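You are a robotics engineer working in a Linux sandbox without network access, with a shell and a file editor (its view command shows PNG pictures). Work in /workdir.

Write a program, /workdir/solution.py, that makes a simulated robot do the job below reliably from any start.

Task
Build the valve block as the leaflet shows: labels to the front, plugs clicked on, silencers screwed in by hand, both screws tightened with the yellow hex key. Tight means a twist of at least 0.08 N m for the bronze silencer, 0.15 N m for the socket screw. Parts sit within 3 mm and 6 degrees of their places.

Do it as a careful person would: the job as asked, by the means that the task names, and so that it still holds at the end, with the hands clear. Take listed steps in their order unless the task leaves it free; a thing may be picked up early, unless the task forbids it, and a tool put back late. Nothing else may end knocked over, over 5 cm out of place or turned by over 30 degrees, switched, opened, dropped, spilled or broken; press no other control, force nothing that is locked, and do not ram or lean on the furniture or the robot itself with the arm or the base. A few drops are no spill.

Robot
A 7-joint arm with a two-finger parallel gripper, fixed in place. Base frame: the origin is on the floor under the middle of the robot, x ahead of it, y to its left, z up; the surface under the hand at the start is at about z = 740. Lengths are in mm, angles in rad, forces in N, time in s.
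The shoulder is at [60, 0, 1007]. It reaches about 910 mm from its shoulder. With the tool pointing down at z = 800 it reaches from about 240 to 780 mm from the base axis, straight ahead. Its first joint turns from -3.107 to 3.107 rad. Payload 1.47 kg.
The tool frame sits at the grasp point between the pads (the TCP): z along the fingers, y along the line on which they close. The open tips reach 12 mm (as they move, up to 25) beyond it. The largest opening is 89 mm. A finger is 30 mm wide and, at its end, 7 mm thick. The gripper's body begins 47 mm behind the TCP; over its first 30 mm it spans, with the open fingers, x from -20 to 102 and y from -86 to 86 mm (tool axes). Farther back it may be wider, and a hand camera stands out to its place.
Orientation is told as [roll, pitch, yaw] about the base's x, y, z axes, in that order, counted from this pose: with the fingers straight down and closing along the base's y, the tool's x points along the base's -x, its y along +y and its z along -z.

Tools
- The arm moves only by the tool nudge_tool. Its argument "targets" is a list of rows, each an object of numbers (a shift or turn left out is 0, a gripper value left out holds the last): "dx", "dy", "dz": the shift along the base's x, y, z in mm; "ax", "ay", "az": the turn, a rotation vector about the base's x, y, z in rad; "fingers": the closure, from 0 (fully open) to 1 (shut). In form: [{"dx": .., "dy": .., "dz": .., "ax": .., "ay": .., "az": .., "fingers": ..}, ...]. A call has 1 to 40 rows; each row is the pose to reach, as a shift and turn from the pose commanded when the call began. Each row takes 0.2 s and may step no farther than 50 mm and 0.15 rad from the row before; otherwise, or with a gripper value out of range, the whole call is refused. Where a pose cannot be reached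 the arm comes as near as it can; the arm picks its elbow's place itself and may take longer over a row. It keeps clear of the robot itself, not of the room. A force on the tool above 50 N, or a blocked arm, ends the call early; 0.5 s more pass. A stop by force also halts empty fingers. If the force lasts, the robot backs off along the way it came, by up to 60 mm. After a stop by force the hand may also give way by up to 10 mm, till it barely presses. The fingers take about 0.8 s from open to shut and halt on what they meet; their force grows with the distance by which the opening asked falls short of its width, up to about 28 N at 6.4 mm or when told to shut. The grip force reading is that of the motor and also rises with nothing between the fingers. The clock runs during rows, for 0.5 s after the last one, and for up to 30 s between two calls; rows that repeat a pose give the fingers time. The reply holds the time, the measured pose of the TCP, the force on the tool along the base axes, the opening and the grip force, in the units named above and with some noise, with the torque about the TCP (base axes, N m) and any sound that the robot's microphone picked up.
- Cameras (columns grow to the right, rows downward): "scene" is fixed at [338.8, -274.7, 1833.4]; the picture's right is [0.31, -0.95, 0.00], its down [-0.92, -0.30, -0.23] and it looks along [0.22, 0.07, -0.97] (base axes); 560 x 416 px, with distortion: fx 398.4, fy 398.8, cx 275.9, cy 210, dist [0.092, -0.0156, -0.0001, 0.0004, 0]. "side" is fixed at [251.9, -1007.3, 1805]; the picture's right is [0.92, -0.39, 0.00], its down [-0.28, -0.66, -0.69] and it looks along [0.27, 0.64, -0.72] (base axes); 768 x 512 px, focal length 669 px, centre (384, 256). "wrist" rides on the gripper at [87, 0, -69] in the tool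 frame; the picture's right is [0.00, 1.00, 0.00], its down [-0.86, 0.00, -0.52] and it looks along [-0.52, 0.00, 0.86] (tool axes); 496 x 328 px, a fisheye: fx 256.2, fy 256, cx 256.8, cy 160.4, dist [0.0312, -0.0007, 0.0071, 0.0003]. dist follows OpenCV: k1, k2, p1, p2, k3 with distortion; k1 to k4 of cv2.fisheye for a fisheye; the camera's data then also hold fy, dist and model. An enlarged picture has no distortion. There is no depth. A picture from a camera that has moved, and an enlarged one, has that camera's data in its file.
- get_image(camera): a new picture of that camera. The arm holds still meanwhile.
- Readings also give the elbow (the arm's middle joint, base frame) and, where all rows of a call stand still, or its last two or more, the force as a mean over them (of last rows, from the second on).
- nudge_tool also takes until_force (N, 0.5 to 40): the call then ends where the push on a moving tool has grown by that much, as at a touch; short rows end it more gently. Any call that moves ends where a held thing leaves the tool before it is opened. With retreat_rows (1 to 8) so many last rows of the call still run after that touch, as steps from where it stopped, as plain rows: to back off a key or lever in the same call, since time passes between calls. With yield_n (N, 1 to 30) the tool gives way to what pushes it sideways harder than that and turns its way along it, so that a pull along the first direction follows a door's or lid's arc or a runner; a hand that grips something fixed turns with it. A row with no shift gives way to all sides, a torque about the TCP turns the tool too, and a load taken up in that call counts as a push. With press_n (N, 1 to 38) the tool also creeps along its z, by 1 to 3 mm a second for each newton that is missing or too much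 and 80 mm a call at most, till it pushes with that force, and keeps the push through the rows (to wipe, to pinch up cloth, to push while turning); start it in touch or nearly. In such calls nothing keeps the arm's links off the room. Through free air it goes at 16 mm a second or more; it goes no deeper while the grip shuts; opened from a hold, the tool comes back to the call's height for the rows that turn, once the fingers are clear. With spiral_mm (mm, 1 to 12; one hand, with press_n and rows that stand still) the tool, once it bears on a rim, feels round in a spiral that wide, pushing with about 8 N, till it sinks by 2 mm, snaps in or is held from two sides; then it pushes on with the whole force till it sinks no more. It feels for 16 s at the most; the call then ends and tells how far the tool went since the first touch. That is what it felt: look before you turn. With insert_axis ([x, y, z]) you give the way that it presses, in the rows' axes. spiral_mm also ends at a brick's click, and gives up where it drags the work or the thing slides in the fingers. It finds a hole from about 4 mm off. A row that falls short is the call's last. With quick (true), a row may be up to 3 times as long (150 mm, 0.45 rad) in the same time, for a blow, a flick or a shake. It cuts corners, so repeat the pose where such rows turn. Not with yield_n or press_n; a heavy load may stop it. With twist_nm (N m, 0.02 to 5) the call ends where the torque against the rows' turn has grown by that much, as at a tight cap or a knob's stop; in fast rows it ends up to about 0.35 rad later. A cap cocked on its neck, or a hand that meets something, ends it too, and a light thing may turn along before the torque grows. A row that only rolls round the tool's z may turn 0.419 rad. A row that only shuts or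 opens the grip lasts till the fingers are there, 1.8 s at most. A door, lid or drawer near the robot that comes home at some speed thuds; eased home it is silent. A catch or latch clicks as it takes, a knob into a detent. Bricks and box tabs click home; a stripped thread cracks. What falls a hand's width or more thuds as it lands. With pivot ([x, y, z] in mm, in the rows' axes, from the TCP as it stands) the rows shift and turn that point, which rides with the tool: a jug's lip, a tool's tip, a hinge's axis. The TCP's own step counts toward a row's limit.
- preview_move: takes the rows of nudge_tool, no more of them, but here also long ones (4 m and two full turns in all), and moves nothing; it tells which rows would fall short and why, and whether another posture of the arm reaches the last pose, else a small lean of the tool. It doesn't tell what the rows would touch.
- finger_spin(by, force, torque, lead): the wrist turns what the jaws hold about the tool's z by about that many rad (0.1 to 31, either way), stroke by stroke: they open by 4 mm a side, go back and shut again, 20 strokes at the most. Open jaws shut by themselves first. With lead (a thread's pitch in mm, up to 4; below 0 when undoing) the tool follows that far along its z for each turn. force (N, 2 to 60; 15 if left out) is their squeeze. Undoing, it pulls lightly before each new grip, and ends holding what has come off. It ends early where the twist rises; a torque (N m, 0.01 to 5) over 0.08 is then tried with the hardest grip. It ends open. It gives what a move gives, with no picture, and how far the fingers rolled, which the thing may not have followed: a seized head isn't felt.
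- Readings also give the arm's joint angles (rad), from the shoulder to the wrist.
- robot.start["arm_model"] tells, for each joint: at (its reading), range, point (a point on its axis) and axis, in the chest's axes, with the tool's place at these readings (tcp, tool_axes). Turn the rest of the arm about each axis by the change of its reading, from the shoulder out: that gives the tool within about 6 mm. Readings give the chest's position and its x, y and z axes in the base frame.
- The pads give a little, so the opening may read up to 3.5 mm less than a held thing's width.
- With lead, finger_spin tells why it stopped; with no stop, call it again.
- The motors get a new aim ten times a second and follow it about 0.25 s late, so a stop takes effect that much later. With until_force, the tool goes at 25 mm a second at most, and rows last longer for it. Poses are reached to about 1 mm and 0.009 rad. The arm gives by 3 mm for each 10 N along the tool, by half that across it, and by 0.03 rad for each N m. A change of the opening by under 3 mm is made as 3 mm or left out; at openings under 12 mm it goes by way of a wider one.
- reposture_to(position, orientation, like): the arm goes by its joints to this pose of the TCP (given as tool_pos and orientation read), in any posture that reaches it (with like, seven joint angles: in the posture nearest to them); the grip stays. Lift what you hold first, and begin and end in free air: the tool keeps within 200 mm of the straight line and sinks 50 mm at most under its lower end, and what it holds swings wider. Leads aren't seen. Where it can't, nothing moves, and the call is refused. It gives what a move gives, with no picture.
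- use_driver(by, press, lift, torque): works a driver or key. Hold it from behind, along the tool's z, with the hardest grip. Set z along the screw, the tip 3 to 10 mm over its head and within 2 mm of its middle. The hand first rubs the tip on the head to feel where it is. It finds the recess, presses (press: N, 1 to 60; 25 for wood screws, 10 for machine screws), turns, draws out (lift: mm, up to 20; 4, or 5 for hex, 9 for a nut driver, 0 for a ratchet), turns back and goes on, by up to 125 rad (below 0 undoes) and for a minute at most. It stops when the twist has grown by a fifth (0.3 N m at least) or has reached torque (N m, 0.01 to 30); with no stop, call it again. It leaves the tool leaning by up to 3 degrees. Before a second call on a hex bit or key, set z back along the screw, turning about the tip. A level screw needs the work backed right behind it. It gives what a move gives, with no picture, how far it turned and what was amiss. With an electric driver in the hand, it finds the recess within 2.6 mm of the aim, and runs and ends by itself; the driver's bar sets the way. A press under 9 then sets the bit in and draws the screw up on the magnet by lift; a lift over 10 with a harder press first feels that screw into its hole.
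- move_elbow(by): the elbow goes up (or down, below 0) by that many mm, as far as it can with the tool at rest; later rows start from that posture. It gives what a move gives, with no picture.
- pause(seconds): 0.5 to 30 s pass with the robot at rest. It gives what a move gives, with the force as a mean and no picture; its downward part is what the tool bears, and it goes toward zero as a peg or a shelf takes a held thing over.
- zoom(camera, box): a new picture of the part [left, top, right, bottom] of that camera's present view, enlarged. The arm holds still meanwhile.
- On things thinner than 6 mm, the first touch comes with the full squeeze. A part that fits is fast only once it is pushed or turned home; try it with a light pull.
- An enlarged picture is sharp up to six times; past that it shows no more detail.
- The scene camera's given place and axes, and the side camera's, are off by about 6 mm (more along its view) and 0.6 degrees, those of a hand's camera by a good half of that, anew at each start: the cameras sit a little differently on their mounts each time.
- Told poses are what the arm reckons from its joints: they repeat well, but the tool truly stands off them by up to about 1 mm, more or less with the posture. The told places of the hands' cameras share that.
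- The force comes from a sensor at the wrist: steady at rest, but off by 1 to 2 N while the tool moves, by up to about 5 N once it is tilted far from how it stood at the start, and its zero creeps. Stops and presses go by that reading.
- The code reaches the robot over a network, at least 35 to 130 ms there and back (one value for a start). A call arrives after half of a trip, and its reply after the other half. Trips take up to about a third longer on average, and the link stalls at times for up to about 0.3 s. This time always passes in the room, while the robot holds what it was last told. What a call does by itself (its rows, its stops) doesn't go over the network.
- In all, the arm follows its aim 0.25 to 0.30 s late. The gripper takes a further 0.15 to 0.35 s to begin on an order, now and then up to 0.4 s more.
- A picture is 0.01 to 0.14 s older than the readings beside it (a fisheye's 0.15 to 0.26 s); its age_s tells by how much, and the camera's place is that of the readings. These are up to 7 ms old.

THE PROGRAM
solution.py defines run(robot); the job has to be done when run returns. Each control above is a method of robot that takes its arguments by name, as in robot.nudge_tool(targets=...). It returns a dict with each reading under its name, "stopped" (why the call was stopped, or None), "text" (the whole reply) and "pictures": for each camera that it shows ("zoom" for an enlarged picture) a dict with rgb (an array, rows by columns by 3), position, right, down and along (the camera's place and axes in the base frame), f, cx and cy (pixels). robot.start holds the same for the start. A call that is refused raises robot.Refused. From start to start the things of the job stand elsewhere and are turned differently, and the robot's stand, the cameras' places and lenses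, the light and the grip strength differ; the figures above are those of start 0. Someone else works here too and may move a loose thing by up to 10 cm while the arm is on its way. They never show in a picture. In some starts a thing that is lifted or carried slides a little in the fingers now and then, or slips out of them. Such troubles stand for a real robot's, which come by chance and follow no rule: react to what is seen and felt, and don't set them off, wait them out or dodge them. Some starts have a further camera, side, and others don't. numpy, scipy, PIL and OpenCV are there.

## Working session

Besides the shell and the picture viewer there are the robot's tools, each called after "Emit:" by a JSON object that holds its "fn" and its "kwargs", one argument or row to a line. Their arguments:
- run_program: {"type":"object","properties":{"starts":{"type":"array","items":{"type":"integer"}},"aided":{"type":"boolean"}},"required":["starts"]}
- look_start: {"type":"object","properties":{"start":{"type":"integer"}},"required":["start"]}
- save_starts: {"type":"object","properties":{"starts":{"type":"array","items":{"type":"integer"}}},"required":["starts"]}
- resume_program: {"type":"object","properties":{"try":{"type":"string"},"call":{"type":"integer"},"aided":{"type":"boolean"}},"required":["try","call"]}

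Start 0 reads:
time: 0.0
tool_pos: [455.1, 84.0, 1031.2]
orientation: [0.0, 0.0, 0.0]
wrist_force: [0.0, 0.0, 0.0]
moment: [0.0, 0.0, 0.0]
opening: 88.8
finger_force: 0.0
joint angles: [0.944, -0.325, -0.641, 2.115, -0.199, 1.295, -2.758]
elbow: [53.9, -62.0, 1298.1]
chest position: [-0.0, -0.0, 1007.0]
chest axes: [[1.0, 0.0004, 0.0], [-0.0004, 1.0, 0.0], [0.0, 0.0, 1.0]]
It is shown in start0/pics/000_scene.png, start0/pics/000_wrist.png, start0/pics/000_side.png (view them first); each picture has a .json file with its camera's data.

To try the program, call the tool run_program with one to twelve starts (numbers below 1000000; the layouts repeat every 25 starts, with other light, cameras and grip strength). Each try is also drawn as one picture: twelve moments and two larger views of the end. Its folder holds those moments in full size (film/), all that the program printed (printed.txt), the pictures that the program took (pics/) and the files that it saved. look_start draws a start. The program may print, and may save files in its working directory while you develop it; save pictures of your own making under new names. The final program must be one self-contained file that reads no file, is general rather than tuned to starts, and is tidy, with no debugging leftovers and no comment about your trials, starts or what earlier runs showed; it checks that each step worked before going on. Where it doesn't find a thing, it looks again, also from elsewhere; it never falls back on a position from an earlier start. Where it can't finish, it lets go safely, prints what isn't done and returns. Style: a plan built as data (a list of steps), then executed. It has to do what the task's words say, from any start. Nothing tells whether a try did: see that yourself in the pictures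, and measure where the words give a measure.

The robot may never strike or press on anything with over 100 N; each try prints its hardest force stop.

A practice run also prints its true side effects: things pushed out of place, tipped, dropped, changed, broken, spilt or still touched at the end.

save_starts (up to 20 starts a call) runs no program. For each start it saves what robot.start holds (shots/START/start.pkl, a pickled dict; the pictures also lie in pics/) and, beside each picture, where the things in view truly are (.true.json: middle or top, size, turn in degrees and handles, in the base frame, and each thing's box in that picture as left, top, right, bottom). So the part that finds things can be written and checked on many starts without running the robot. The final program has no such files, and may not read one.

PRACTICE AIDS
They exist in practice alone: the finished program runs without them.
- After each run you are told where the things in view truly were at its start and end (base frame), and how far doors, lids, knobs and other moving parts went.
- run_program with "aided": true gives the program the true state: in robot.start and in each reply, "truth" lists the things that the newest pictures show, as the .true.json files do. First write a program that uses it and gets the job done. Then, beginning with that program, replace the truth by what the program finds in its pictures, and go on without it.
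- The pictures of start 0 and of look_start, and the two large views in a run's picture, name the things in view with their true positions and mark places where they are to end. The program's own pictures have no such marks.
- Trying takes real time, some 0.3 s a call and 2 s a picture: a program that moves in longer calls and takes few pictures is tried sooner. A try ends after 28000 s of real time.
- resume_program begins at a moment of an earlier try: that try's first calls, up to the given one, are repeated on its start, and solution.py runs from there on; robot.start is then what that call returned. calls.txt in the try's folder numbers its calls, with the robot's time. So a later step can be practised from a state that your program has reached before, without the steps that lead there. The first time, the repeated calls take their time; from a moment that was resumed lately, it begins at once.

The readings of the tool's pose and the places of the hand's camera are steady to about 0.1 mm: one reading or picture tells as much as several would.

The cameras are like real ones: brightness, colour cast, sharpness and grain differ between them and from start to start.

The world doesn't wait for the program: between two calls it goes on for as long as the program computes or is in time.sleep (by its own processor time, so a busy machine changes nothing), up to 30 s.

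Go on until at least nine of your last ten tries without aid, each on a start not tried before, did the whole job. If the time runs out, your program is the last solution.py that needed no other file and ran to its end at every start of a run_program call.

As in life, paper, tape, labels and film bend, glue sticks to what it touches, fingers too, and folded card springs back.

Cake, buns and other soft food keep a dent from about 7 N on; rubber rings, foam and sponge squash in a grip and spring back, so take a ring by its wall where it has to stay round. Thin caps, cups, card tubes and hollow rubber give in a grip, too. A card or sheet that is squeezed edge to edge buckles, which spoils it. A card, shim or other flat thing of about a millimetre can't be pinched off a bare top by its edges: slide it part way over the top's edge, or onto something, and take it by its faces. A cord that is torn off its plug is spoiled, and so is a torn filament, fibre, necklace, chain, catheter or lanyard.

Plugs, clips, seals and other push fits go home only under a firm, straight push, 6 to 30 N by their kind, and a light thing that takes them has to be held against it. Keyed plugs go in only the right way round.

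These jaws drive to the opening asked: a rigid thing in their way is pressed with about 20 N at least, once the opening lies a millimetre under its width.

```bash
cd /workdir; ls -laR . | head -50; nproc; free -g; python3 -c "import cv2, scipy, numpy; print(cv2.__version__, scipy.__version__, numpy.__version__)"; for f in start0/pics/*.json; do echo $f; cat $f; echo; done
```

```text
.:
total 16
drwxr-xr-x  4 agent agent 4096 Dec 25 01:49 .
drwxr-xr-x 22 root  root  4096 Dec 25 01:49 ..
drwxr-xr-x  2 agent agent 4096 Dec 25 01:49 pics
drwxr-xr-x  3 agent agent 4096 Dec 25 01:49 start0

./pics:
total 8
drwxr-xr-x 2 agent agent 4096 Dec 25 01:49 .
drwxr-xr-x 4 agent agent 4096 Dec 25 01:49 ..

./start0:
total 12
drwxr-xr-x 3 agent agent 4096 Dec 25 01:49 .
drwxr-xr-x 4 agent agent 4096 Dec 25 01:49 ..
drwxr-xr-x 2 agent agent 4096 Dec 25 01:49 pics

./start0/pics:
total 1172
drwxr-xr-x 2 agent agent   4096 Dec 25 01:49 .
drwxr-xr-x 3 agent agent   4096 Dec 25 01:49 ..
-rw-r--r-- 1 agent agent    274 Jan  1  1970 000_scene.json
-rw-r--r-- 1 agent agent 384082 Jan  1  1970 000_scene.png
-rw-r--r-- 1 agent agent    197 Jan  1  1970 000_side.json
-rw-r--r-- 1 agent agent 562612 Jan  1  1970 000_side.png
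-rw-r--r-- 1 agent agent    268 Jan  1  1970 000_wrist.json
-rw-r--r-- 1 agent agent 228187 Jan  1  1970 000_wrist.png
2
               total        used        free      shared  buff/cache   available
Mem:               3           0           3           0           0           3
Swap:              0           0           0
4.12.0 1.16.1 2.3.5
start0/pics/000_scene.json
{"position": [338.8, -274.7, 1833.4], "right": [0.3117, -0.9502, 0.0], "down": [-0.9246, -0.3033, -0.2306], "along": [0.2192, 0.0719, -0.973], "f": 398.4, "cx": 275.9, "cy": 210.0, "fy": 398.8, "dist": [0.092, -0.0156, -0.0001, 0.0004, 0], "model": "radial", "age_s": 0.034}
start0/pics/000_side.json
{"position": [251.9, -1007.3, 1805.0], "right": [0.9195, -0.3931, 0.0], "down": [-0.2832, -0.6623, -0.6936], "along": [0.2727, 0.6378, -0.7203], "f": 669.3, "cx": 384.0, "cy": 256.0, "age_s": 0.04}
start0/pics/000_wrist.json
{"position": [368.1, 83.9, 1100.6], "right": [0.0004, 1.0, 0.0011], "down": [0.8568, -0.0009, 0.5158], "along": [0.5158, 0.0007, -0.8568], "f": 256.2, "cx": 256.8, "cy": 160.4, "fy": 256.0, "dist": [0.0312, -0.0007, 0.0071, 0.0003], "model": "fisheye", "age_s": 0.241}
```

View /workdir/start0/pics/000_scene.png

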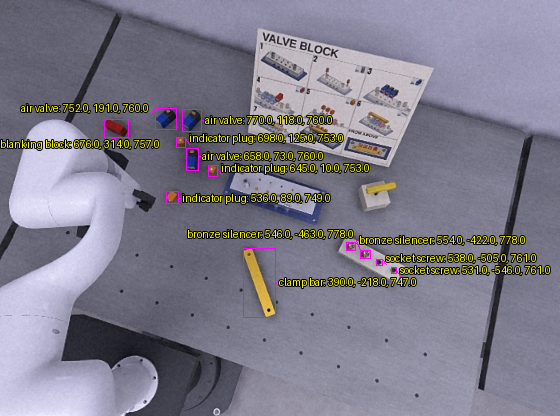

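View /workdir/start0/pics/000_wrist.png

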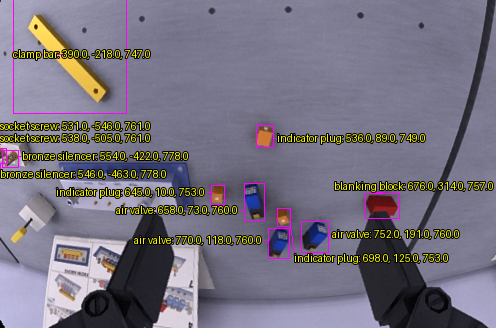

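View /workdir/start0/pics/000_side.png

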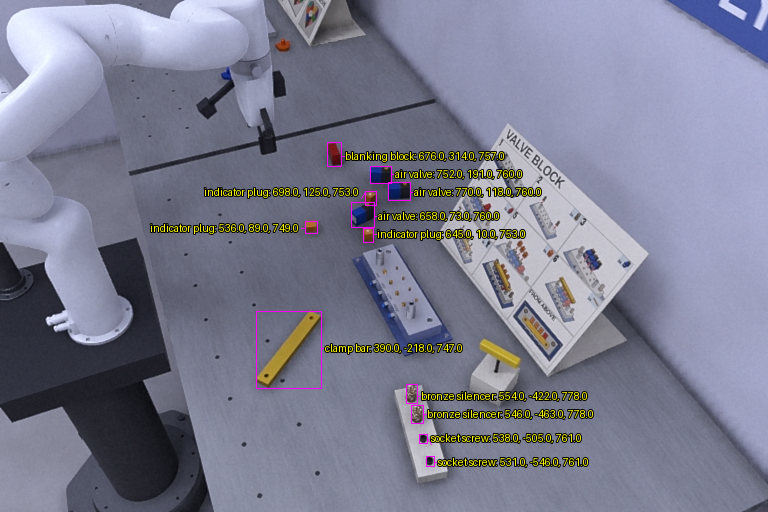

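Emit:
{"fn": "save_starts", "kwargs": {
  "starts": [0,1,2,3,4,5,6,7,8,9,10,11,12,13,14,15,16,17,18,19]
}}

```text
shots/0: start.pkl, pics/000_scene.true.json, pics/000_wrist.true.json, pics/000_side.true.json
shots/1: start.pkl, pics/000_scene.true.json, pics/000_wrist.true.json, pics/000_side.true.json
shots/2: start.pkl, pics/000_scene.true.json, pics/000_wrist.true.json, pics/000_side.true.json
shots/3: start.pkl, pics/000_scene.true.json, pics/000_wrist.true.json, pics/000_side.true.json
shots/4: start.pkl, pics/000_scene.true.json, pics/000_wrist.true.json, pics/000_side.true.json
shots/5: start.pkl, pics/000_scene.true.json, pics/000_wrist.true.json, pics/000_side.true.json
shots/6: start.pkl, pics/000_scene.true.json, pics/000_wrist.true.json, pics/000_side.true.json
shots/7: start.pkl, pics/000_scene.true.json, pics/000_wrist.true.json, pics/000_side.true.json
shots/8: start.pkl, pics/000_scene.true.json, pics/000_wrist.true.json, pics/000_side.true.json
shots/9: start.pkl, pics/000_scene.true.json, pics/000_wrist.true.json, pics/000_side.true.json
shots/10: start.pkl, pics/000_scene.true.json, pics/000_wrist.true.json, pics/000_side.true.json
shots/11: start.pkl, pics/000_scene.true.json, pics/000_wrist.true.json, pics/000_side.true.json
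shots/12: start.pkl, pics/000_scene.true.json, pics/000_wrist.true.json, pics/000_side.true.json
shots/13: start.pkl, pics/000_scene.true.json, pics/000_wrist.true.json, pics/000_side.true.json
shots/14: start.pkl, pics/000_scene.true.json, pics/000_wrist.true.json, pics/000_side.true.json
shots/15: start.pkl, pics/000_scene.true.json, pics/000_wrist.true.json, pics/000_side.true.json
shots/16: start.pkl, pics/000_scene.true.json, pics/000_wrist.true.json, pics/000_side.true.json
shots/17: start.pkl, pics/000_scene.true.json, pics/000_wrist.true.json, pics/000_side.true.json
shots/18: start.pkl, pics/000_scene.true.json, pics/000_wrist.true.json, pics/000_side.true.json
shots/19: start.pkl, pics/000_scene.true.json, pics/000_wrist.true.json, pics/000_side.true.json
```

Emit:
{"fn": "save_starts", "kwargs": {
  "starts": [20,21,22,23,24]
}}

```text
shots/20: start.pkl, pics/000_scene.true.json, pics/000_wrist.true.json, pics/000_side.true.json
shots/21: start.pkl, pics/000_scene.true.json, pics/000_wrist.true.json, pics/000_side.true.json
shots/22: start.pkl, pics/000_scene.true.json, pics/000_wrist.true.json, pics/000_side.true.json
shots/23: start.pkl, pics/000_scene.true.json, pics/000_wrist.true.json, pics/000_side.true.json
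shots/24: start.pkl, pics/000_scene.true.json, pics/000_wrist.true.json, pics/000_side.true.json
```

```bash
cd /workdir; ls -R shots/0; cat shots/0/pics/000_scene.true.json; echo; python3 -c "
import pickle
d=pickle.load(open('shots/0/start.pkl','rb'))
for k,v in d.items():
    if k=='pictures':
        for c,p in v.items():
            print(c,{kk:(vv if kk!='rgb' else vv.shape) for kk,vv in p.items()})
    else: print(k,':',v)
"
```

```text
shots/0:
pics
start.pkl

shots/0/pics:
000_scene.json
000_scene.png
000_scene.true.json
000_side.json
000_side.png
000_side.true.json
000_wrist.json
000_wrist.png
000_wrist.true.json
{"time_s": 0.0, "things": [{"name": "air valve", "centre": [752.0, 191.0, 760.0], "size": [22.0, 52.0, 41.0], "yaw": -117.0, "tilt": 0, "foot_top_z": [740.0, 781.0], "box": [155, 108, 176, 129]}, {"name": "air valve", "centre": [770.0, 118.0, 760.0], "size": [22.0, 52.0, 41.0], "yaw": -109.0, "tilt": 0, "foot_top_z": [740.0, 781.0], "box": [182, 109, 201, 131]}, {"name": "air valve", "centre": [658.0, 73.0, 760.0], "size": [22.0, 52.0, 41.0], "yaw": -76.0, "tilt": 0, "foot_top_z": [740.0, 781.0], "box": [186, 148, 198, 170]}, {"name": "blanking block", "centre": [676.0, 314.0, 757.0], "size": [22.0, 52.0, 34.0], "yaw": 173.0, "tilt": 0, "foot_top_z": [740.0, 774.0], "box": [104, 119, 128, 137]}, {"name": "clamp bar", "centre": [390.0, -218.0, 747.0], "size": [184.0, 26.0, 14.0], "yaw": 39.0, "tilt": 0, "foot_top_z": [740.0, 754.0], "box": [243, 248, 275, 317]}, {"name": "indicator plug", "centre": [536.0, 89.0, 749.0], "size": [18.0, 20.0, 26.0], "yaw": 167.0, "tilt": 90, "foot_top_z": [740.0, 758.0], "box": [166, 191, 178, 203]}, {"name": "indicator plug", "centre": [698.0, 125.0, 753.0], "size": [18.0, 20.0, 26.0], "yaw": -64.0, "tilt": 0, "foot_top_z":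 [740.0, 766.0], "box": [176, 137, 185, 147]}, {"name": "indicator plug", "centre": [645.0, 10.0, 753.0], "size": [18.0, 20.0, 26.0], "yaw": -99.0, "tilt": 0, "foot_top_z": [740.0, 766.0], "box": [208, 165, 217, 176]}, {"name": "bronze silencer", "centre": [554.0, -422.0, 778.0], "size": [20.0, 20.0, 39.0], "yaw": -101.0, "tilt": 0, "foot_top_z": [759.0, 798.0], "box": [346, 242, 355, 250]}, {"name": "socket screw", "centre": [538.0, -505.0, 761.0], "size": [13.0, 13.0, 25.0], "yaw": -101.0, "tilt": 0, "foot_top_z": [749.0, 774.0], "box": [376, 259, 382, 265]}, {"name": "bronze silencer", "centre": [546.0, -463.0, 778.0], "size": [20.0, 20.0, 39.0], "yaw": -101.0, "tilt": 0, "foot_top_z": [759.0, 798.0], "box": [360, 250, 370, 258]}, {"name": "socket screw", "centre": [531.0, -546.0, 761.0], "size": [13.0, 13.0, 25.0], "yaw": -101.0, "tilt": 0, "foot_top_z": [749.0, 774.0], "box": [391, 267, 396, 273]}]}
stopped : None
text : time: 0.0
tool_pos: [455.1, 84.0, 1031.2]
orientation: [0.0, 0.0, 0.0]
wrist_force: [0.0, 0.0, 0.0]
moment: [0.0, 0.0, 0.0]
opening: 88.8
finger_force: 0.0
joint angles: [0.944, -0.325, -0.641, 2.115, -0.199, 1.295, -2.758]
elbow: [53.9, -62.0, 1298.1]
chest position: [-0.0, -0.0, 1007.0]
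chest axes: [[1.0, 0.0004, 0.0], [-0.0004, 1.0, 0.0], [0.0, 0.0, 1.0]]
time : 0.0
tool_pos : [455.1, 84.0, 1031.2]
orientation : [0.0, 0.0, 0.0]
wrist_force : [0.0, 0.0, 0.0]
moment : [0.0, 0.0, 0.0]
opening : 88.8
finger_force : 0.0
joint angles : [0.944, -0.325, -0.641, 2.115, -0.199, 1.295, -2.758]
elbow : [53.9, -62.0, 1298.1]
chest position : [-0.0, -0.0, 1007.0]
chest axes : [[1.0, 0.0004, 0.0], [-0.0004, 1.0, 0.0], [0.0, 0.0, 1.0]]
scene {'position': array([ 338.8, -274.7, 1833.4]), 'right': array([ 0.3117, -0.9502,  0.    ]), 'down': array([-0.9246, -0.3033, -0.2306]), 'along': array([ 0.2192,  0.0719, -0.973 ]), 'f': 398.4, 'cx': 275.9, 'cy': 210.0, 'fy': 398.8, 'dist': array([ 0.092 , -0.0156, -0.0001,  0.0004,  0.    ]), 'model': 'radial', 'age_s': 0.034, 'rgb': (416, 560, 3)}
wrist {'position': array([ 368.1,   83.9, 1100.6]), 'right': array([4.0e-04, 1.0e+00, 1.1e-03]), 'down': array([ 0.8568, -0.0009,  0.5158]), 'along': array([ 5.158e-01,  7.000e-04, -8.568e-01]), 'f': 256.2, 'cx': 256.8, 'cy': 160.4, 'fy': 256.0, 'dist': array([ 0.0312, -0.0007,  0.0071,  0.0003]), 'model': 'fisheye', 'age_s': 0.241, 'rgb': (328, 496, 3)}
side {'position': array([  251.9, -1007.3,  1805. ]), 'right': array([ 0.9195, -0.3931,  0.    ]), 'down': array([-0.2832, -0.6623, -0.6936]), 'along': array([ 0.2727,  0.6378, -0.7203]), 'f': 669.3, 'cx': 384.0, 'cy': 256.0, 'age_s': 0.04, 'rgb': (512, 768, 3)}
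arm_model : {'at': [0.94422, -0.32376, -0.64036, 2.11482, -0.19862, 1.29556, -2.75727], 'range': [[-3.05433, 3.05433], [-2.02458, 2.05949], [-3.05433, 3.05433], [-0.05236, 3.15905], [-3.05433, 3.05433], [-1.65806, 3.10669], [-3.05433, 3.05433]], 'point': [[60.0, 0.0, 0.0], [60.0, 0.0, 0.0], [5.3, -75.5, 277.8], [54.2, -61.6, 291.2], [384.6, 55.5, 271.0], [384.6, 55.5, 271.0], [455.0, 84.0, 174.0]], 'axis': [[0.0, 0.0, 1.0], [-0.81, 0.5864, 0.0], [-0.1866, -0.2577, 0.948], [-0.3175, 0.929, 0.1901], [0.8921, 0.3606, -0.2723], [-0.3746, 0.9272, 0.0003], [-0.0006, 0.0, -1.0]], 'slides': [False, False, False, False, False, False, False], 'tcp': [454.9, 84.0, 24.2], 'tool_axes': [[-1.0, 0.0004, 0.0006], [0.0004, 1.0, 0.0], [-0.0006, 0.0, -1.0]]}
```

```bash
cd /workdir; mkdir -p dev view; cat > dev/mont.py <<'E'
import pickle, numpy as np, cv2, sys
from PIL import Image
def load(s): return pickle.load(open(f'/workdir/shots/{s}/start.pkl','rb'))
if __name__=='__main__':
    d=load(0); print(d.keys())
    for k in range(0,25,6):
        ims=[]
        for s in range(k,min(k+6,25)):
            d=load(s)
            pics=d.get('pictures',d)
            im=pics['scene']['rgb'].copy()
            cv2.putText(im,str(s),(5,20),0,0.7,(255,0,0),2)
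            ims.append(im)
        while len(ims)<6: ims.append(np.zeros_like(ims[0]))
        Image.fromarray(np.vstack([np.hstack(ims[:3]),np.hstack(ims[3:])])).save(f'/workdir/view/m{k}.png')
E
python3 dev/mont.py
```

```text
dict_keys(['stopped', 'text', 'time', 'tool_pos', 'orientation', 'wrist_force', 'moment', 'opening', 'finger_force', 'joint angles', 'elbow', 'chest position', 'chest axes', 'pictures', 'arm_model'])
```

View /workdir/view/m0.png

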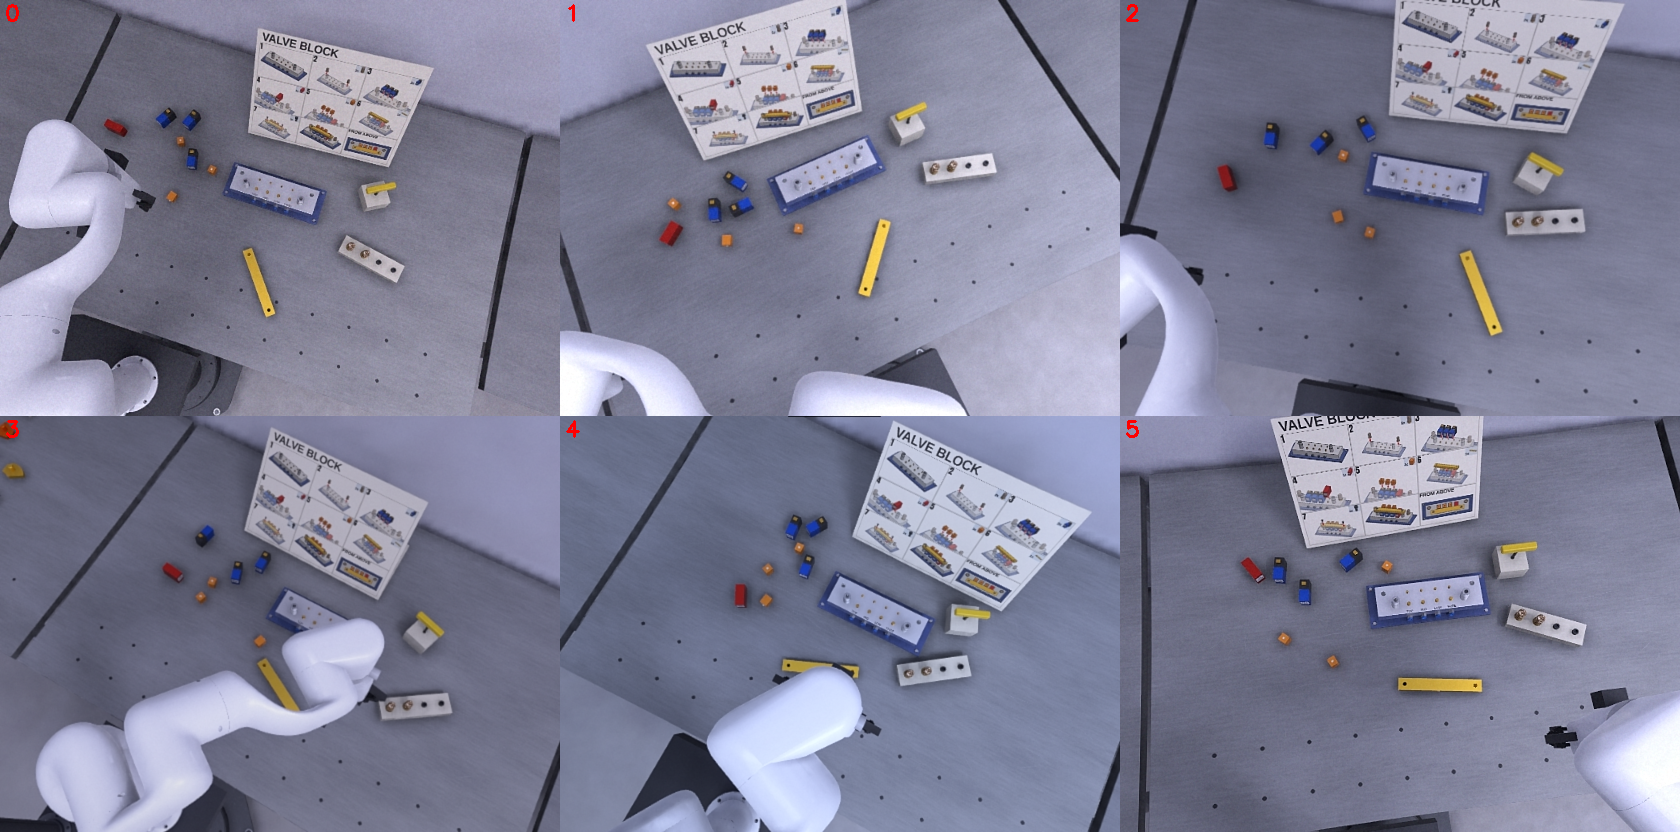

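View /workdir/view/m6.png

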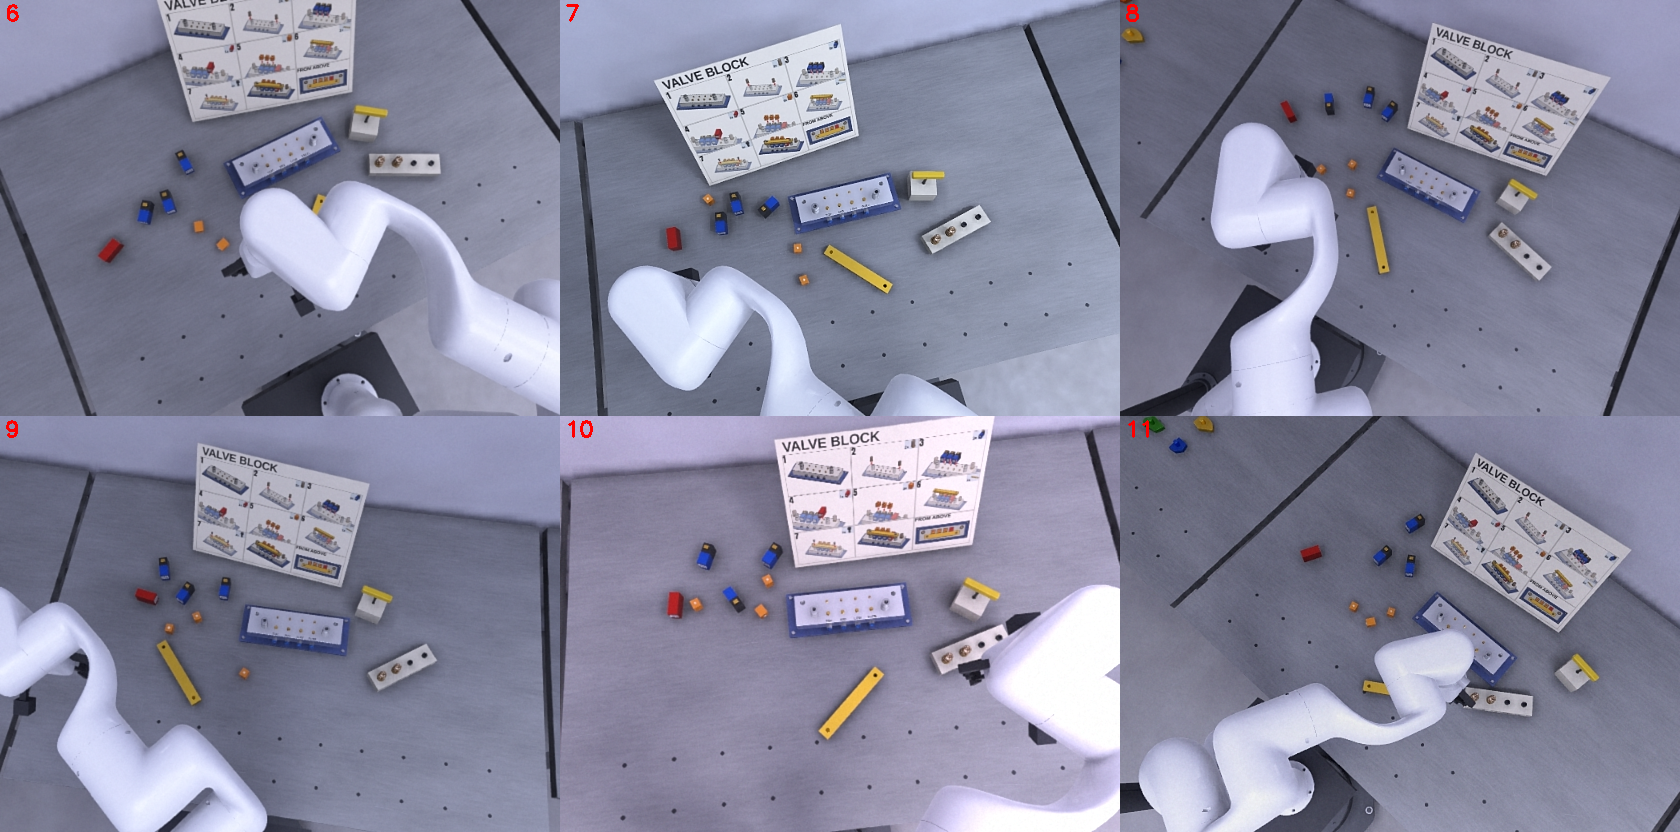

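```bash
cd /workdir; python3 - <<'E'
import json,pickle,glob
import numpy as np
for s in range(25):
    d=pickle.load(open(f'shots/{s}/start.pkl','rb'))
    T={}
    for f in glob.glob(f'shots/{s}/pics/*.true.json'):
        for t in json.load(open(f))['things']:
            T[(t['name'],tuple(t['centre']))]=t
    print(s,d['tool_pos'],d['orientation'],list(d['pictures']), d['chest position'])
    print('   ','; '.join(f"{t['name'][:7]} {t['centre'][0]:.0f},{t['centre'][1]:.0f},{t['centre'][2]:.0f} y{t['yaw']:.0f}"+(f" T{t['tilt']}" if t['tilt'] else '') for k,t in sorted(T.items())))
E
```

```text
0 [455.1, 84.0, 1031.2] [0.0, 0.0, 0.0] ['scene', 'wrist', 'side'] [-0.0, -0.0, 1007.0]
    air val 658,73,760 y-76; air val 752,191,760 y-117; air val 770,118,760 y-109; blankin 676,314,757 y173; bronze  546,-463,778 y-101; bronze  554,-422,778 y-101; clamp b 390,-218,747 y39; indicat 536,89,749 y167 T90; indicat 645,10,753 y-99; indicat 698,125,753 y-64; socket  531,-546,761 y-101; socket  538,-505,761 y-101
1 [364.1, 390.7, 1095.3] [0.0, 0.0, 0.0] ['scene', 'wrist', 'side'] [-0.2, 0.0, 1007.1]
    air val 646,142,760 y2; air val 666,202,760 y-108; air val 713,131,760 y-57; blankin 655,314,757 y-142; bronze  518,-357,778 y-107; bronze  530,-317,778 y-107; clamp b 402,-97,747 y-42; indicat 539,39,753 y-124; indicat 585,204,749 y156 T90; indicat 722,284,753 y-64; socket  493,-438,761 y-107; socket  505,-398,761 y-107
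2 [340.5, 399.7, 1062.2] [0.0, 0.0, 0.0] ['scene', 'wrist', 'side'] [0.1, 0.1, 1007.1]
    air val 683,392,760 y-85; air val 688,276,760 y-123; air val 739,182,760 y-49; blankin 566,467,757 y120; bronze  578,-191,778 y-77; bronze  588,-232,778 y-77; clamp b 415,-136,747 y30; indicat 501,127,753 y-98; indicat 525,206,749 y28 T90; indicat 666,221,753 y-99; socket  597,-273,761 y-77; socket  606,-314,761 y-77
3 [438.3, -252.1, 1025.7] [0.0, 0.002, 0.002] ['scene', 'wrist', 'side'] [-0.2, 0.0, 1007.0]
    air val 660,139,760 y-71; air val 712,275,760 y81; air val 721,94,760 y-89; blankin 574,289,757 y-7; bronze  524,-375,778 y-55; bronze  547,-409,778 y-55; clamp b 433,-122,747 y62; indicat 522,-12,749 y-19 T90; indicat 550,186,753 y-109; indicat 603,183,753 y-80; key hol 735,-366,766 y-108; parts h 559,-427,753 y-55; socket  571,-444,761 y-55; socket  595,-479,761 y-55; t-handl 735,-366,801 y-108
4 [383.9, -76.4, 1078.8] [0.0, 0.0, 0.002] ['scene', 'wrist', 'side'] [-0.0, -0.0, 1007.1]
    air val 664,128,760 y-83; air val 742,206,760 y-85; air val 770,155,760 y-122; blankin 522,238,757 y-63; bronze  534,-212,778 y-55; bronze  558,-247,778 y-55; clamp b 452,-20,747 y-69; indicat 540,179,749 y170 T90; indicat 613,213,753 y-114; indicat 699,168,753 y-88; parts h 570,-264,753 y-55; socket  582,-281,761 y-55; socket  606,-315,761 y-55
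5 [306.0, -354.7, 1044.9] [0.002, 0.002, 0.004] ['scene', 'wrist', 'side'] [-0.0, -0.1, 1007.1]
    air val 689,100,760 y-96; air val 750,154,760 y-98; air val 756,-14,760 y-145; blankin 757,214,757 y-57; bronze  552,-414,778 y-114; bronze  569,-376,778 y-114; clamp b 440,-177,747 y-98; indicat 520,53,753 y-64; indicat 586,155,753 y-41; indicat 730,-95,753 y-130; parts h 544,-433,753 y-114; socket  518,-491,761 y-114; socket  535,-452,761 y-114; t-handl 702,-379,801 y-90
6 [391.3, 19.5, 1069.2] [0.0, 0.0, 0.0] ['scene', 'wrist', 'side'] [-0.2, -0.0, 1007.0]
    air val 658,172,760 y-97; air val 658,229,760 y-126; air val 732,95,760 y-88; blankin 609,337,757 y27; bronze  491,-367,778 y-118; bronze  511,-330,778 y-118; clamp b 439,-105,747 y-47; indicat 470,5,753 y-103; indicat 505,100,749 y108 T90; indicat 571,131,749 y-17 T90; socket  452,-441,761 y-118; socket  472,-404,761 y-118
7 [420.5, 329.1, 1026.7] [0.0, 0.0, 0.0] ['scene', 'wrist', 'side'] [-0.2, -0.1, 1007.0]
    air val 657,336,760 y-96; air val 670,212,760 y32; air val 700,290,760 y-89; blankin 646,456,757 y89; bronze  484,-173,778 y-75; bronze  495,-213,778 y-75; clamp b 463,30,747 y44; indicat 468,165,753 y-83; indicat 548,163,753 y-99; indicat 728,357,753 y-61; socket  505,-254,761 y-75; socket  516,-295,761 y-75
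8 [381.6, 87.8, 1079.9] [-0.002, 0.0, 0.003] ['scene', 'wrist', 'side'] [0.0, 0.0, 1007.0]
    air val 716,289,760 y124; air val 781,122,760 y-99; air val 791,197,760 y-74; blankin 637,380,757 y146; bronze  591,-361,778 y-106; bronze  603,-321,778 y-106; clamp b 432,-31,747 y40; indicat 509,98,753 y-75; indicat 530,207,753 y-106; indicat 585,136,753 y-94; socket  567,-442,761 y-106; socket  579,-401,761 y-106
9 [372.4, 382.7, 1115.1] [0.0, 0.0, 0.0] ['scene', 'wrist', 'side'] [-0.1, 0.1, 1007.1]
    air val 695,270,760 y-113; air val 723,169,760 y-91; air val 757,340,760 y-74; blankin 670,368,757 y-9; bronze  537,-258,778 y-55; bronze  561,-292,778 y-55; clamp b 482,246,747 y-139; indicat 501,81,753 y-115; indicat 592,292,753 y-93; indicat 634,227,753 y-58; socket  585,-327,761 y-55; socket  609,-361,761 y-55
10 [418.6, -331.6, 1075.6] [0.0, 0.002, 0.0] ['scene', 'wrist', 'side'] [0.1, -0.1, 1007.1]
    air val 687,127,760 y121; air val 786,33,760 y-127; air val 799,184,760 y-112; blankin 688,258,757 y-97; bronze  499,-326,778 y-74; bronze  510,-366,778 y-74; clamp b 430,-113,747 y132; indicat 654,68,749 y-147 T90; indicat 686,213,753 y-67; indicat 726,48,753 y-67; key hol 625,-403,766 y-126; parts h 516,-386,753 y-74; socket  522,-407,761 y-74; socket  534,-447,761 y-74; t-handl 625,-403,801 y-126
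11 [447.2, -117.8, 1029.0] [-0.002, 0.0, -0.002] ['scene', 'wrist', 'side'] [0.2, -0.0, 1007.0]
    air val 666,238,760 y-94; air val 695,161,760 y-57; air val 800,235,760 y-104; blankin 538,389,757 y62; bronze  528,-201,778 y-56; bronze  552,-235,778 y-56; clamp b 415,-46,747 y122; indicat 503,135,749 y144 T90; indicat 504,196,753 y-74; indicat 560,111,753 y-66; parts h 564,-253,753 y-56; socket  576,-270,761 y-56; socket  599,-305,761 y-56; t-handl 748,-351,801 y-100
12 [458.2, -37.7, 1050.8] [-0.002, 0.0, 0.0] ['scene', 'wrist', 'side'] [0.1, 0.1, 1007.0]
    air val 698,339,760 y-23; air val 742,193,760 y-61; air val 746,254,760 y-84; blankin 590,419,757 y105; bronze  590,-331,778 y-107; bronze  602,-291,778 y-107; clamp b 429,-239,747 y-100; indicat 545,77,753 y-124; indicat 551,216,753 y-54; indicat 627,245,749 y-74 T90; key hol 731,-215,766 y-58; socket  566,-411,761 y-107; socket  578,-371,761 y-107; t-handl 731,-215,801 y-58
13 [356.0, 260.8, 1112.4] [0.0, 0.0, 0.0] ['scene', 'wrist', 'side'] [0.1, 0.0, 1007.0]
    air val 676,204,760 y-103; air val 775,364,760 y-78; air val 792,255,760 y-74; blankin 542,445,757 y-39; bronze  472,-114,778 y-68; bronze  488,-153,778 y-68; clamp b 412,195,747 y93; indicat 539,117,753 y-90; indicat 639,278,749 y48 T90; indicat 671,345,753 y-53; socket  503,-192,761 y-68; socket  519,-231,761 y-68
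14 [402.6, 350.8, 1072.0] [0.0, -0.002, 0.0] ['scene', 'wrist', 'side'] [-0.1, 0.2, 1007.1]
    air val 658,126,760 y-73; air val 674,271,760 y-108; air val 787,131,760 y144; blankin 749,379,757 y-122; bronze  517,-332,778 y-50; bronze  544,-364,778 y-50; clamp b 451,64,747 y-177; indicat 481,263,749 y3 T90; indicat 530,177,753 y-110; indicat 577,145,753 y-81; socket  570,-396,761 y-50; socket  597,-429,761 y-50
15 [450.2, -253.6, 1106.5] [0.0, 0.0, 0.002] ['scene', 'wrist', 'side'] [-0.0, 0.1, 1007.0]
    air val 669,177,760 y-93; air val 682,25,760 y12; air val 758,95,760 y-100; blankin 680,297,757 y123; bronze  522,-313,778 y-64; bronze  540,-351,778 y-64; clamp b 456,-55,747 y156; indicat 547,126,753 y-112; indicat 596,144,753 y-106; indicat 733,23,753 y-79; parts h 550,-370,753 y-64; socket  559,-389,761 y-64; socket  577,-427,761 y-64; t-handl 702,-488,801 y-103
16 [381.9, -261.2, 1077.2] [0.0, 0.0, 0.0] ['scene', 'wrist', 'side'] [0.2, -0.1, 1007.0]
    air val 687,23,760 y169; air val 687,197,760 y-125; air val 711,133,760 y-73; blankin 593,237,757 y-21; bronze  480,-380,778 y-97; bronze  485,-338,778 y-97; clamp b 430,-191,747 y-30; indicat 473,-15,753 y-125; indicat 531,137,749 y-53 T90; indicat 582,21,753 y-127; key hol 647,-392,766 y-97; parts h 478,-400,753 y-97; socket  470,-463,761 y-97; socket  475,-421,761 y-97; t-handl 647,-392,801 y-97
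17 [386.9, 61.0, 1070.2] [-0.002, 0.002, 0.0] ['scene', 'wrist', 'side'] [-0.0, 0.1, 1006.9]
    air val 705,134,760 y-103; air val 744,30,760 y-86; air val 794,182,760 y81; blankin 625,271,757 y139; bronze  536,-392,778 y-100; bronze  544,-351,778 y-100; clamp b 394,-61,747 y26; indicat 498,123,753 y-59; indicat 638,51,753 y-117; indicat 638,122,749 y27 T90; socket  522,-475,761 y-100; socket  529,-434,761 y-100
18 [395.5, 358.7, 1062.7] [-0.002, 0.0, 0.0] ['scene', 'wrist', 'side'] [0.0, 0.1, 1007.1]
    air val 664,69,760 y-85; air val 740,99,760 y-71; air val 754,155,760 y-107; blankin 602,308,757 y-95; bronze  481,-375,778 y-124; bronze  504,-341,778 y-124; clamp b 463,-148,747 y105; indicat 484,30,749 y101 T90; indicat 672,184,753 y-114; indicat 687,13,749 y102 T90; socket  433,-445,761 y-124; socket  457,-410,761 y-124
19 [444.6, -295.9, 1023.2] [0.0, 0.0, 0.0] ['scene', 'wrist', 'side'] [0.2, -0.1, 1007.0]
    air val 686,220,760 y-122; air val 739,134,760 y159; air val 830,224,760 y69; blankin 637,356,757 y-123; bronze  555,-386,778 y-106; bronze  567,-346,778 y-106; clamp b 483,-157,747 y-99; indicat 539,68,749 y-9 T90; indicat 546,220,753 y-66; indicat 567,155,753 y-130; key hol 711,-347,766 y-80; parts h 549,-406,753 y-106; socket  531,-467,761 y-106; socket  543,-426,761 y-106; t-handl 711,-347,801 y-80
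20 [411.2, -161.7, 1021.8] [0.0, 0.0, 0.0] ['scene', 'wrist', 'side'] [-0.0, 0.1, 1007.0]
    air val 653,244,760 y-84; air val 659,106,760 y-76; air val 799,152,760 y-63; blankin 638,378,757 y149; bronze  488,-277,778 y-88; bronze  489,-319,778 y-88; clamp b 756,-15,747 y103; indicat 467,80,753 y-85; indicat 544,20,753 y-117; indicat 545,165,749 y-115 T90; key hol 669,-358,766 y-81; parts h 490,-340,753 y-88; socket  490,-361,761 y-88; socket  492,-403,761 y-88; t-handl 669,-358,801 y-81
21 [364.8, 142.5, 1103.6] [0.0, 0.0, 0.0] ['scene', 'wrist', 'side'] [0.1, -0.0, 1006.9]
    air val 678,294,760 y-102; air val 700,233,760 y115; air val 815,257,760 y-118; blankin 604,362,757 y-12; bronze  586,-222,778 y-80; bronze  593,-263,778 y-80; clamp b 421,-206,747 y-96; indicat 484,108,753 y-94; indicat 528,196,753 y-72; indicat 599,249,753 y-100; socket  601,-304,761 y-80; socket  608,-346,761 y-80
22 [447.2, -117.3, 1035.5] [0.0, 0.0, 0.002] ['scene', 'wrist', 'side'] [0.1, -0.0, 1007.0]
    air val 770,104,760 y-47; air val 784,213,760 y-88; air val 866,255,760 y-111; blankin 623,355,757 y36; bronze  625,-375,778 y-117; bronze  645,-338,778 y-117; clamp b 563,-153,747 y-70; indicat 546,43,753 y-128; indicat 572,215,753 y-123; indicat 603,273,753 y-116; parts h 616,-394,753 y-117; socket  587,-450,761 y-117; socket  606,-413,761 y-117
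23 [416.4, 334.4, 1029.7] [0.0, 0.0, 0.0] ['scene', 'wrist', 'side'] [0.1, -0.0, 1007.1]
    air val 655,6,760 y-83; air val 717,137,760 y-107; air val 788,107,760 y-129; blankin 566,296,757 y-45; bronze  449,-337,778 y-69; bronze  464,-376,778 y-69; clamp b 410,-189,747 y-164; indicat 504,-2,753 y-115; indicat 598,74,753 y-85; indicat 598,133,753 y-79; socket  479,-416,761 y-69; socket  495,-455,761 y-69
24 [503.2, 52.2, 1027.9] [0.0, 0.0, 0.0] ['scene', 'wrist', 'side'] [0.2, -0.1, 1007.1]
    air val 655,294,760 y-102; air val 667,390,760 y-18; air val 687,210,760 y3; blankin 561,503,757 y-169; bronze  544,-186,778 y-90; bronze  544,-144,778 y-90; clamp b 435,68,747 y-162; indicat 527,370,753 y-55; indicat 536,179,753 y-70; indicat 559,242,753 y-76; leaflet 878,74,873 y-87; parts h 544,-207,753 y-90; socket  544,-270,761 y-90; socket  544,-228,761 y-90; t-handl 758,-266,801 y-122
```

```bash
cd /workdir; cat > solution.py <<'E'
import numpy as np
def run(robot):
    print(robot.start.get('truth'))
    r=robot.zoom(camera='scene',box=[240,20,440,170]); print(r['text']); print({k:v for k,v in r['pictures']['zoom'].items() if k!='rgb'}, r['pictures']['zoom']['rgb'].shape)
    for b in ([250,35,340,102],[330,45,430,120],[245,75,335,142],[300,95,390,162],[335,105,425,172],[215,150,335,235],[145,100,235,180],[330,170,420,290]):
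        r=robot.zoom(camera='scene',box=b); print({k:v for k,v in r['pictures']['zoom'].items() if k!='rgb'}, r['pictures']['zoom']['rgb'].shape)
    for b in ([340,235,470,350],[385,320,535,490],[300,135,430,250]):
        r=robot.zoom(camera='side',box=b); print({k:v for k,v in r['pictures']['zoom'].items() if k!='rgb'}, r['pictures']['zoom']['rgb'].shape)
    r=robot.nudge_tool(targets=[dict(dx=10*i,dy=-24*i,dz=-5*i) for i in range(1,11)])
    print(r['text'], r.keys(), r['pictures'].keys())
    print(r.get('truth'))
    r=robot.get_image(camera='wrist')
    print(r['text'])
    print(r.get('truth'))
    r=robot.zoom(camera='wrist',box=[130,60,380,226]); print({k:v for k,v in r['pictures']['zoom'].items() if k!='rgb'}, r['pictures']['zoom']['rgb'].shape)
    print(r['text'])
    print(r.get('truth'))
    print([a for a in dir(robot) if not a.startswith('_')])
E
```

```text
(no output)
```

Emit:
{"fn": "run_program", "kwargs": {
  "starts": [0],
  "aided": true
}}

```text
start 0: the program ran to its end; ended at 5 s after 15 calls; force stops 0; side effects: none; picture: runs/003_start0/film.png
truly, at the start (base frame, mm): air valve middle [752.0, 191.0, 760.0], turned -117.0 degrees; air valve middle [770.0, 118.0, 760.0], turned -109.0 degrees; air valve middle [658.0, 73.0, 760.0], turned -76.0 degrees; blanking block middle [676.0, 314.0, 757.0], turned 173.0 degrees; clamp bar middle [390.0, -218.0, 747.0], turned 39.0 degrees; indicator plug middle [536.0, 89.0, 749.0], turned 167.0 degrees; indicator plug middle [698.0, 125.0, 753.0], turned -64.0 degrees; indicator plug middle [645.0, 10.0, 753.0], turned -99.0 degrees; bronze silencer middle [554.0, -422.0, 778.0], turned -101.0 degrees; socket screw middle [538.0, -505.0, 761.0], turned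 -101.0 degrees; bronze silencer middle [546.0, -463.0, 778.0], turned -101.0 degrees; socket screw middle [531.0, -546.0, 761.0], turned -101.0 degrees
truly, at the end (base frame, mm): air valve middle [752.0, 191.0, 760.0], turned -117.0 degrees; air valve middle [770.0, 118.0, 760.0], turned -109.0 degrees; air valve middle [658.0, 73.0, 760.0], turned -76.0 degrees; blanking block middle [676.0, 314.0, 757.0], turned 173.0 degrees; clamp bar middle [390.0, -218.0, 747.0], turned 39.0 degrees; indicator plug middle [536.0, 89.0, 749.0], turned 167.0 degrees; indicator plug middle [698.0, 125.0, 753.0], turned -64.0 degrees; indicator plug middle [645.0, 10.0, 753.0], turned -99.0 degrees; bronze silencer middle [554.0, -422.0, 778.0], turned -101.0 degrees; socket screw middle [538.0, -505.0, 761.0], turned -101.0 degrees; bronze silencer middle [546.0, -463.0, 778.0], turned -101.0 degrees; socket screw middle [531.0, -546.0, 761.0], turned -101.0 degrees; t-handle hex key middle [711.0, -446.0, 801.0], turned -59.0 degrees; leaflet middle [899.0, -251.0, 873.0], turned -87.0 degrees; key holder middle [711.0, -446.0, 766.0], turned -59.0 degrees; parts holder middle [542.0, -484.0, 753.0], turned -101.0 degrees
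, -5.000e-04,  5.159e-01]), 'along': array([ 0.5159,  0.0009, -0.8566]), 'f': 447.2, 'cx': 251.9, 'cy': 284.3, 'age_s': 0.226} (496, 496, 3)
1.75 times; it has an f, cx and cy of its own
[{'name': 'air valve', 'centre': [752.0, 191.0, 760.0], 'size': [22.0, 52.0, 41.0], 'yaw': -117.0, 'tilt': 0, 'foot_top_z': [740.0, 781.0]}, {'name': 'air valve', 'centre': [770.0, 118.0, 760.0], 'size': [22.0, 52.0, 41.0], 'yaw': -109.0, 'tilt': 0, 'foot_top_z': [740.0, 781.0]}, {'name': 'air valve', 'centre': [658.0, 73.0, 760.0], 'size': [22.0, 52.0, 41.0], 'yaw': -76.0, 'tilt': 0, 'foot_top_z': [740.0, 781.0]}, {'name': 'blanking block', 'centre': [676.0, 314.0, 757.0], 'size': [22.0, 52.0, 34.0], 'yaw': 173.0, 'tilt': 0, 'foot_top_z': [740.0, 774.0]}, {'name': 'clamp bar', 'centre': [390.0, -218.0, 747.0], 'size': [184.0, 26.0, 14.0], 'yaw': 39.0, 'tilt': 0, 'foot_top_z': [740.0, 754.0]}, {'name': 'indicator plug', 'centre': [536.0, 89.0, 749.0], 'size': [18.0, 20.0, 26.0], 'yaw': 167.0, 'tilt': 90, 'foot_top_z': [740.0, 758.0]}, {'name': 'indicator plug', 'centre': [698.0, 125.0, 753.0], 'size': [18.0, 20.0, 26.0], 'yaw': -64.0, 'tilt': 0, 'foot_top_z': [740.0, 766.0]}, {'name': 'indicator plug', 'centre': [645.0, 10.0, 753.0], 'size': [18.0, 20.0, 26.0], 'yaw': -99.0, 'tilt': 0, 'foot_top_z': [740.0, 766.0]}, {'name': 'bronze silencer', 'centre': [554.0, -422.0, 778.0], 'size': [20.0, 20.0, 39.0], 'yaw': -101.0, 'tilt': 0, 'foot_top_z': [759.0, 798.0]}, {'name': 'socket screw', 'centre': [538.0, -505.0, 761.0], 'size': [13.0, 13.0, 25.0], 'yaw': -101.0, 'tilt': 0, 'foot_top_z': [749.0, 774.0]}, {'name': 'bronze silencer', 'centre': [546.0, -463.0, 778.0], 'size': [20.0, 20.0, 39.0], 'yaw': -101.0, 'tilt': 0, 'foot_top_z': [759.0, 798.0]}, {'name': 'socket screw', 'centre': [531.0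, -546.0, 761.0], 'size': [13.0, 13.0, 25.0], 'yaw': -101.0, 'tilt': 0, 'foot_top_z': [749.0, 774.0]}, {'name': 't-handle hex key', 'centre': [711.0, -446.0, 801.0], 'size': [76.0, 16.0, 106.0], 'yaw': -59.0, 'tilt': 0, 'foot_top_z': [748.0, 854.0]}, {'name': 'leaflet', 'centre': [899.0, -251.0, 873.0], 'size': [420.0, 193.0, 265.0], 'yaw': -87.0, 'tilt': 0, 'foot_top_z': [740.0, 1005.0]}, {'name': 'key holder', 'centre': [711.0, -446.0, 766.0], 'size': [64.0, 64.0, 52.0], 'yaw': -59.0, 'tilt': 0, 'foot_top_z': [740.0, 792.0]}, {'name': 'parts holder', 'centre': [542.0, -484.0, 753.0], 'size': [170.0, 50.0, 26.0], 'yaw': -101.0, 'tilt': 0, 'foot_top_z': [740.0, 766.0]}]
['Refused', 'start']
```

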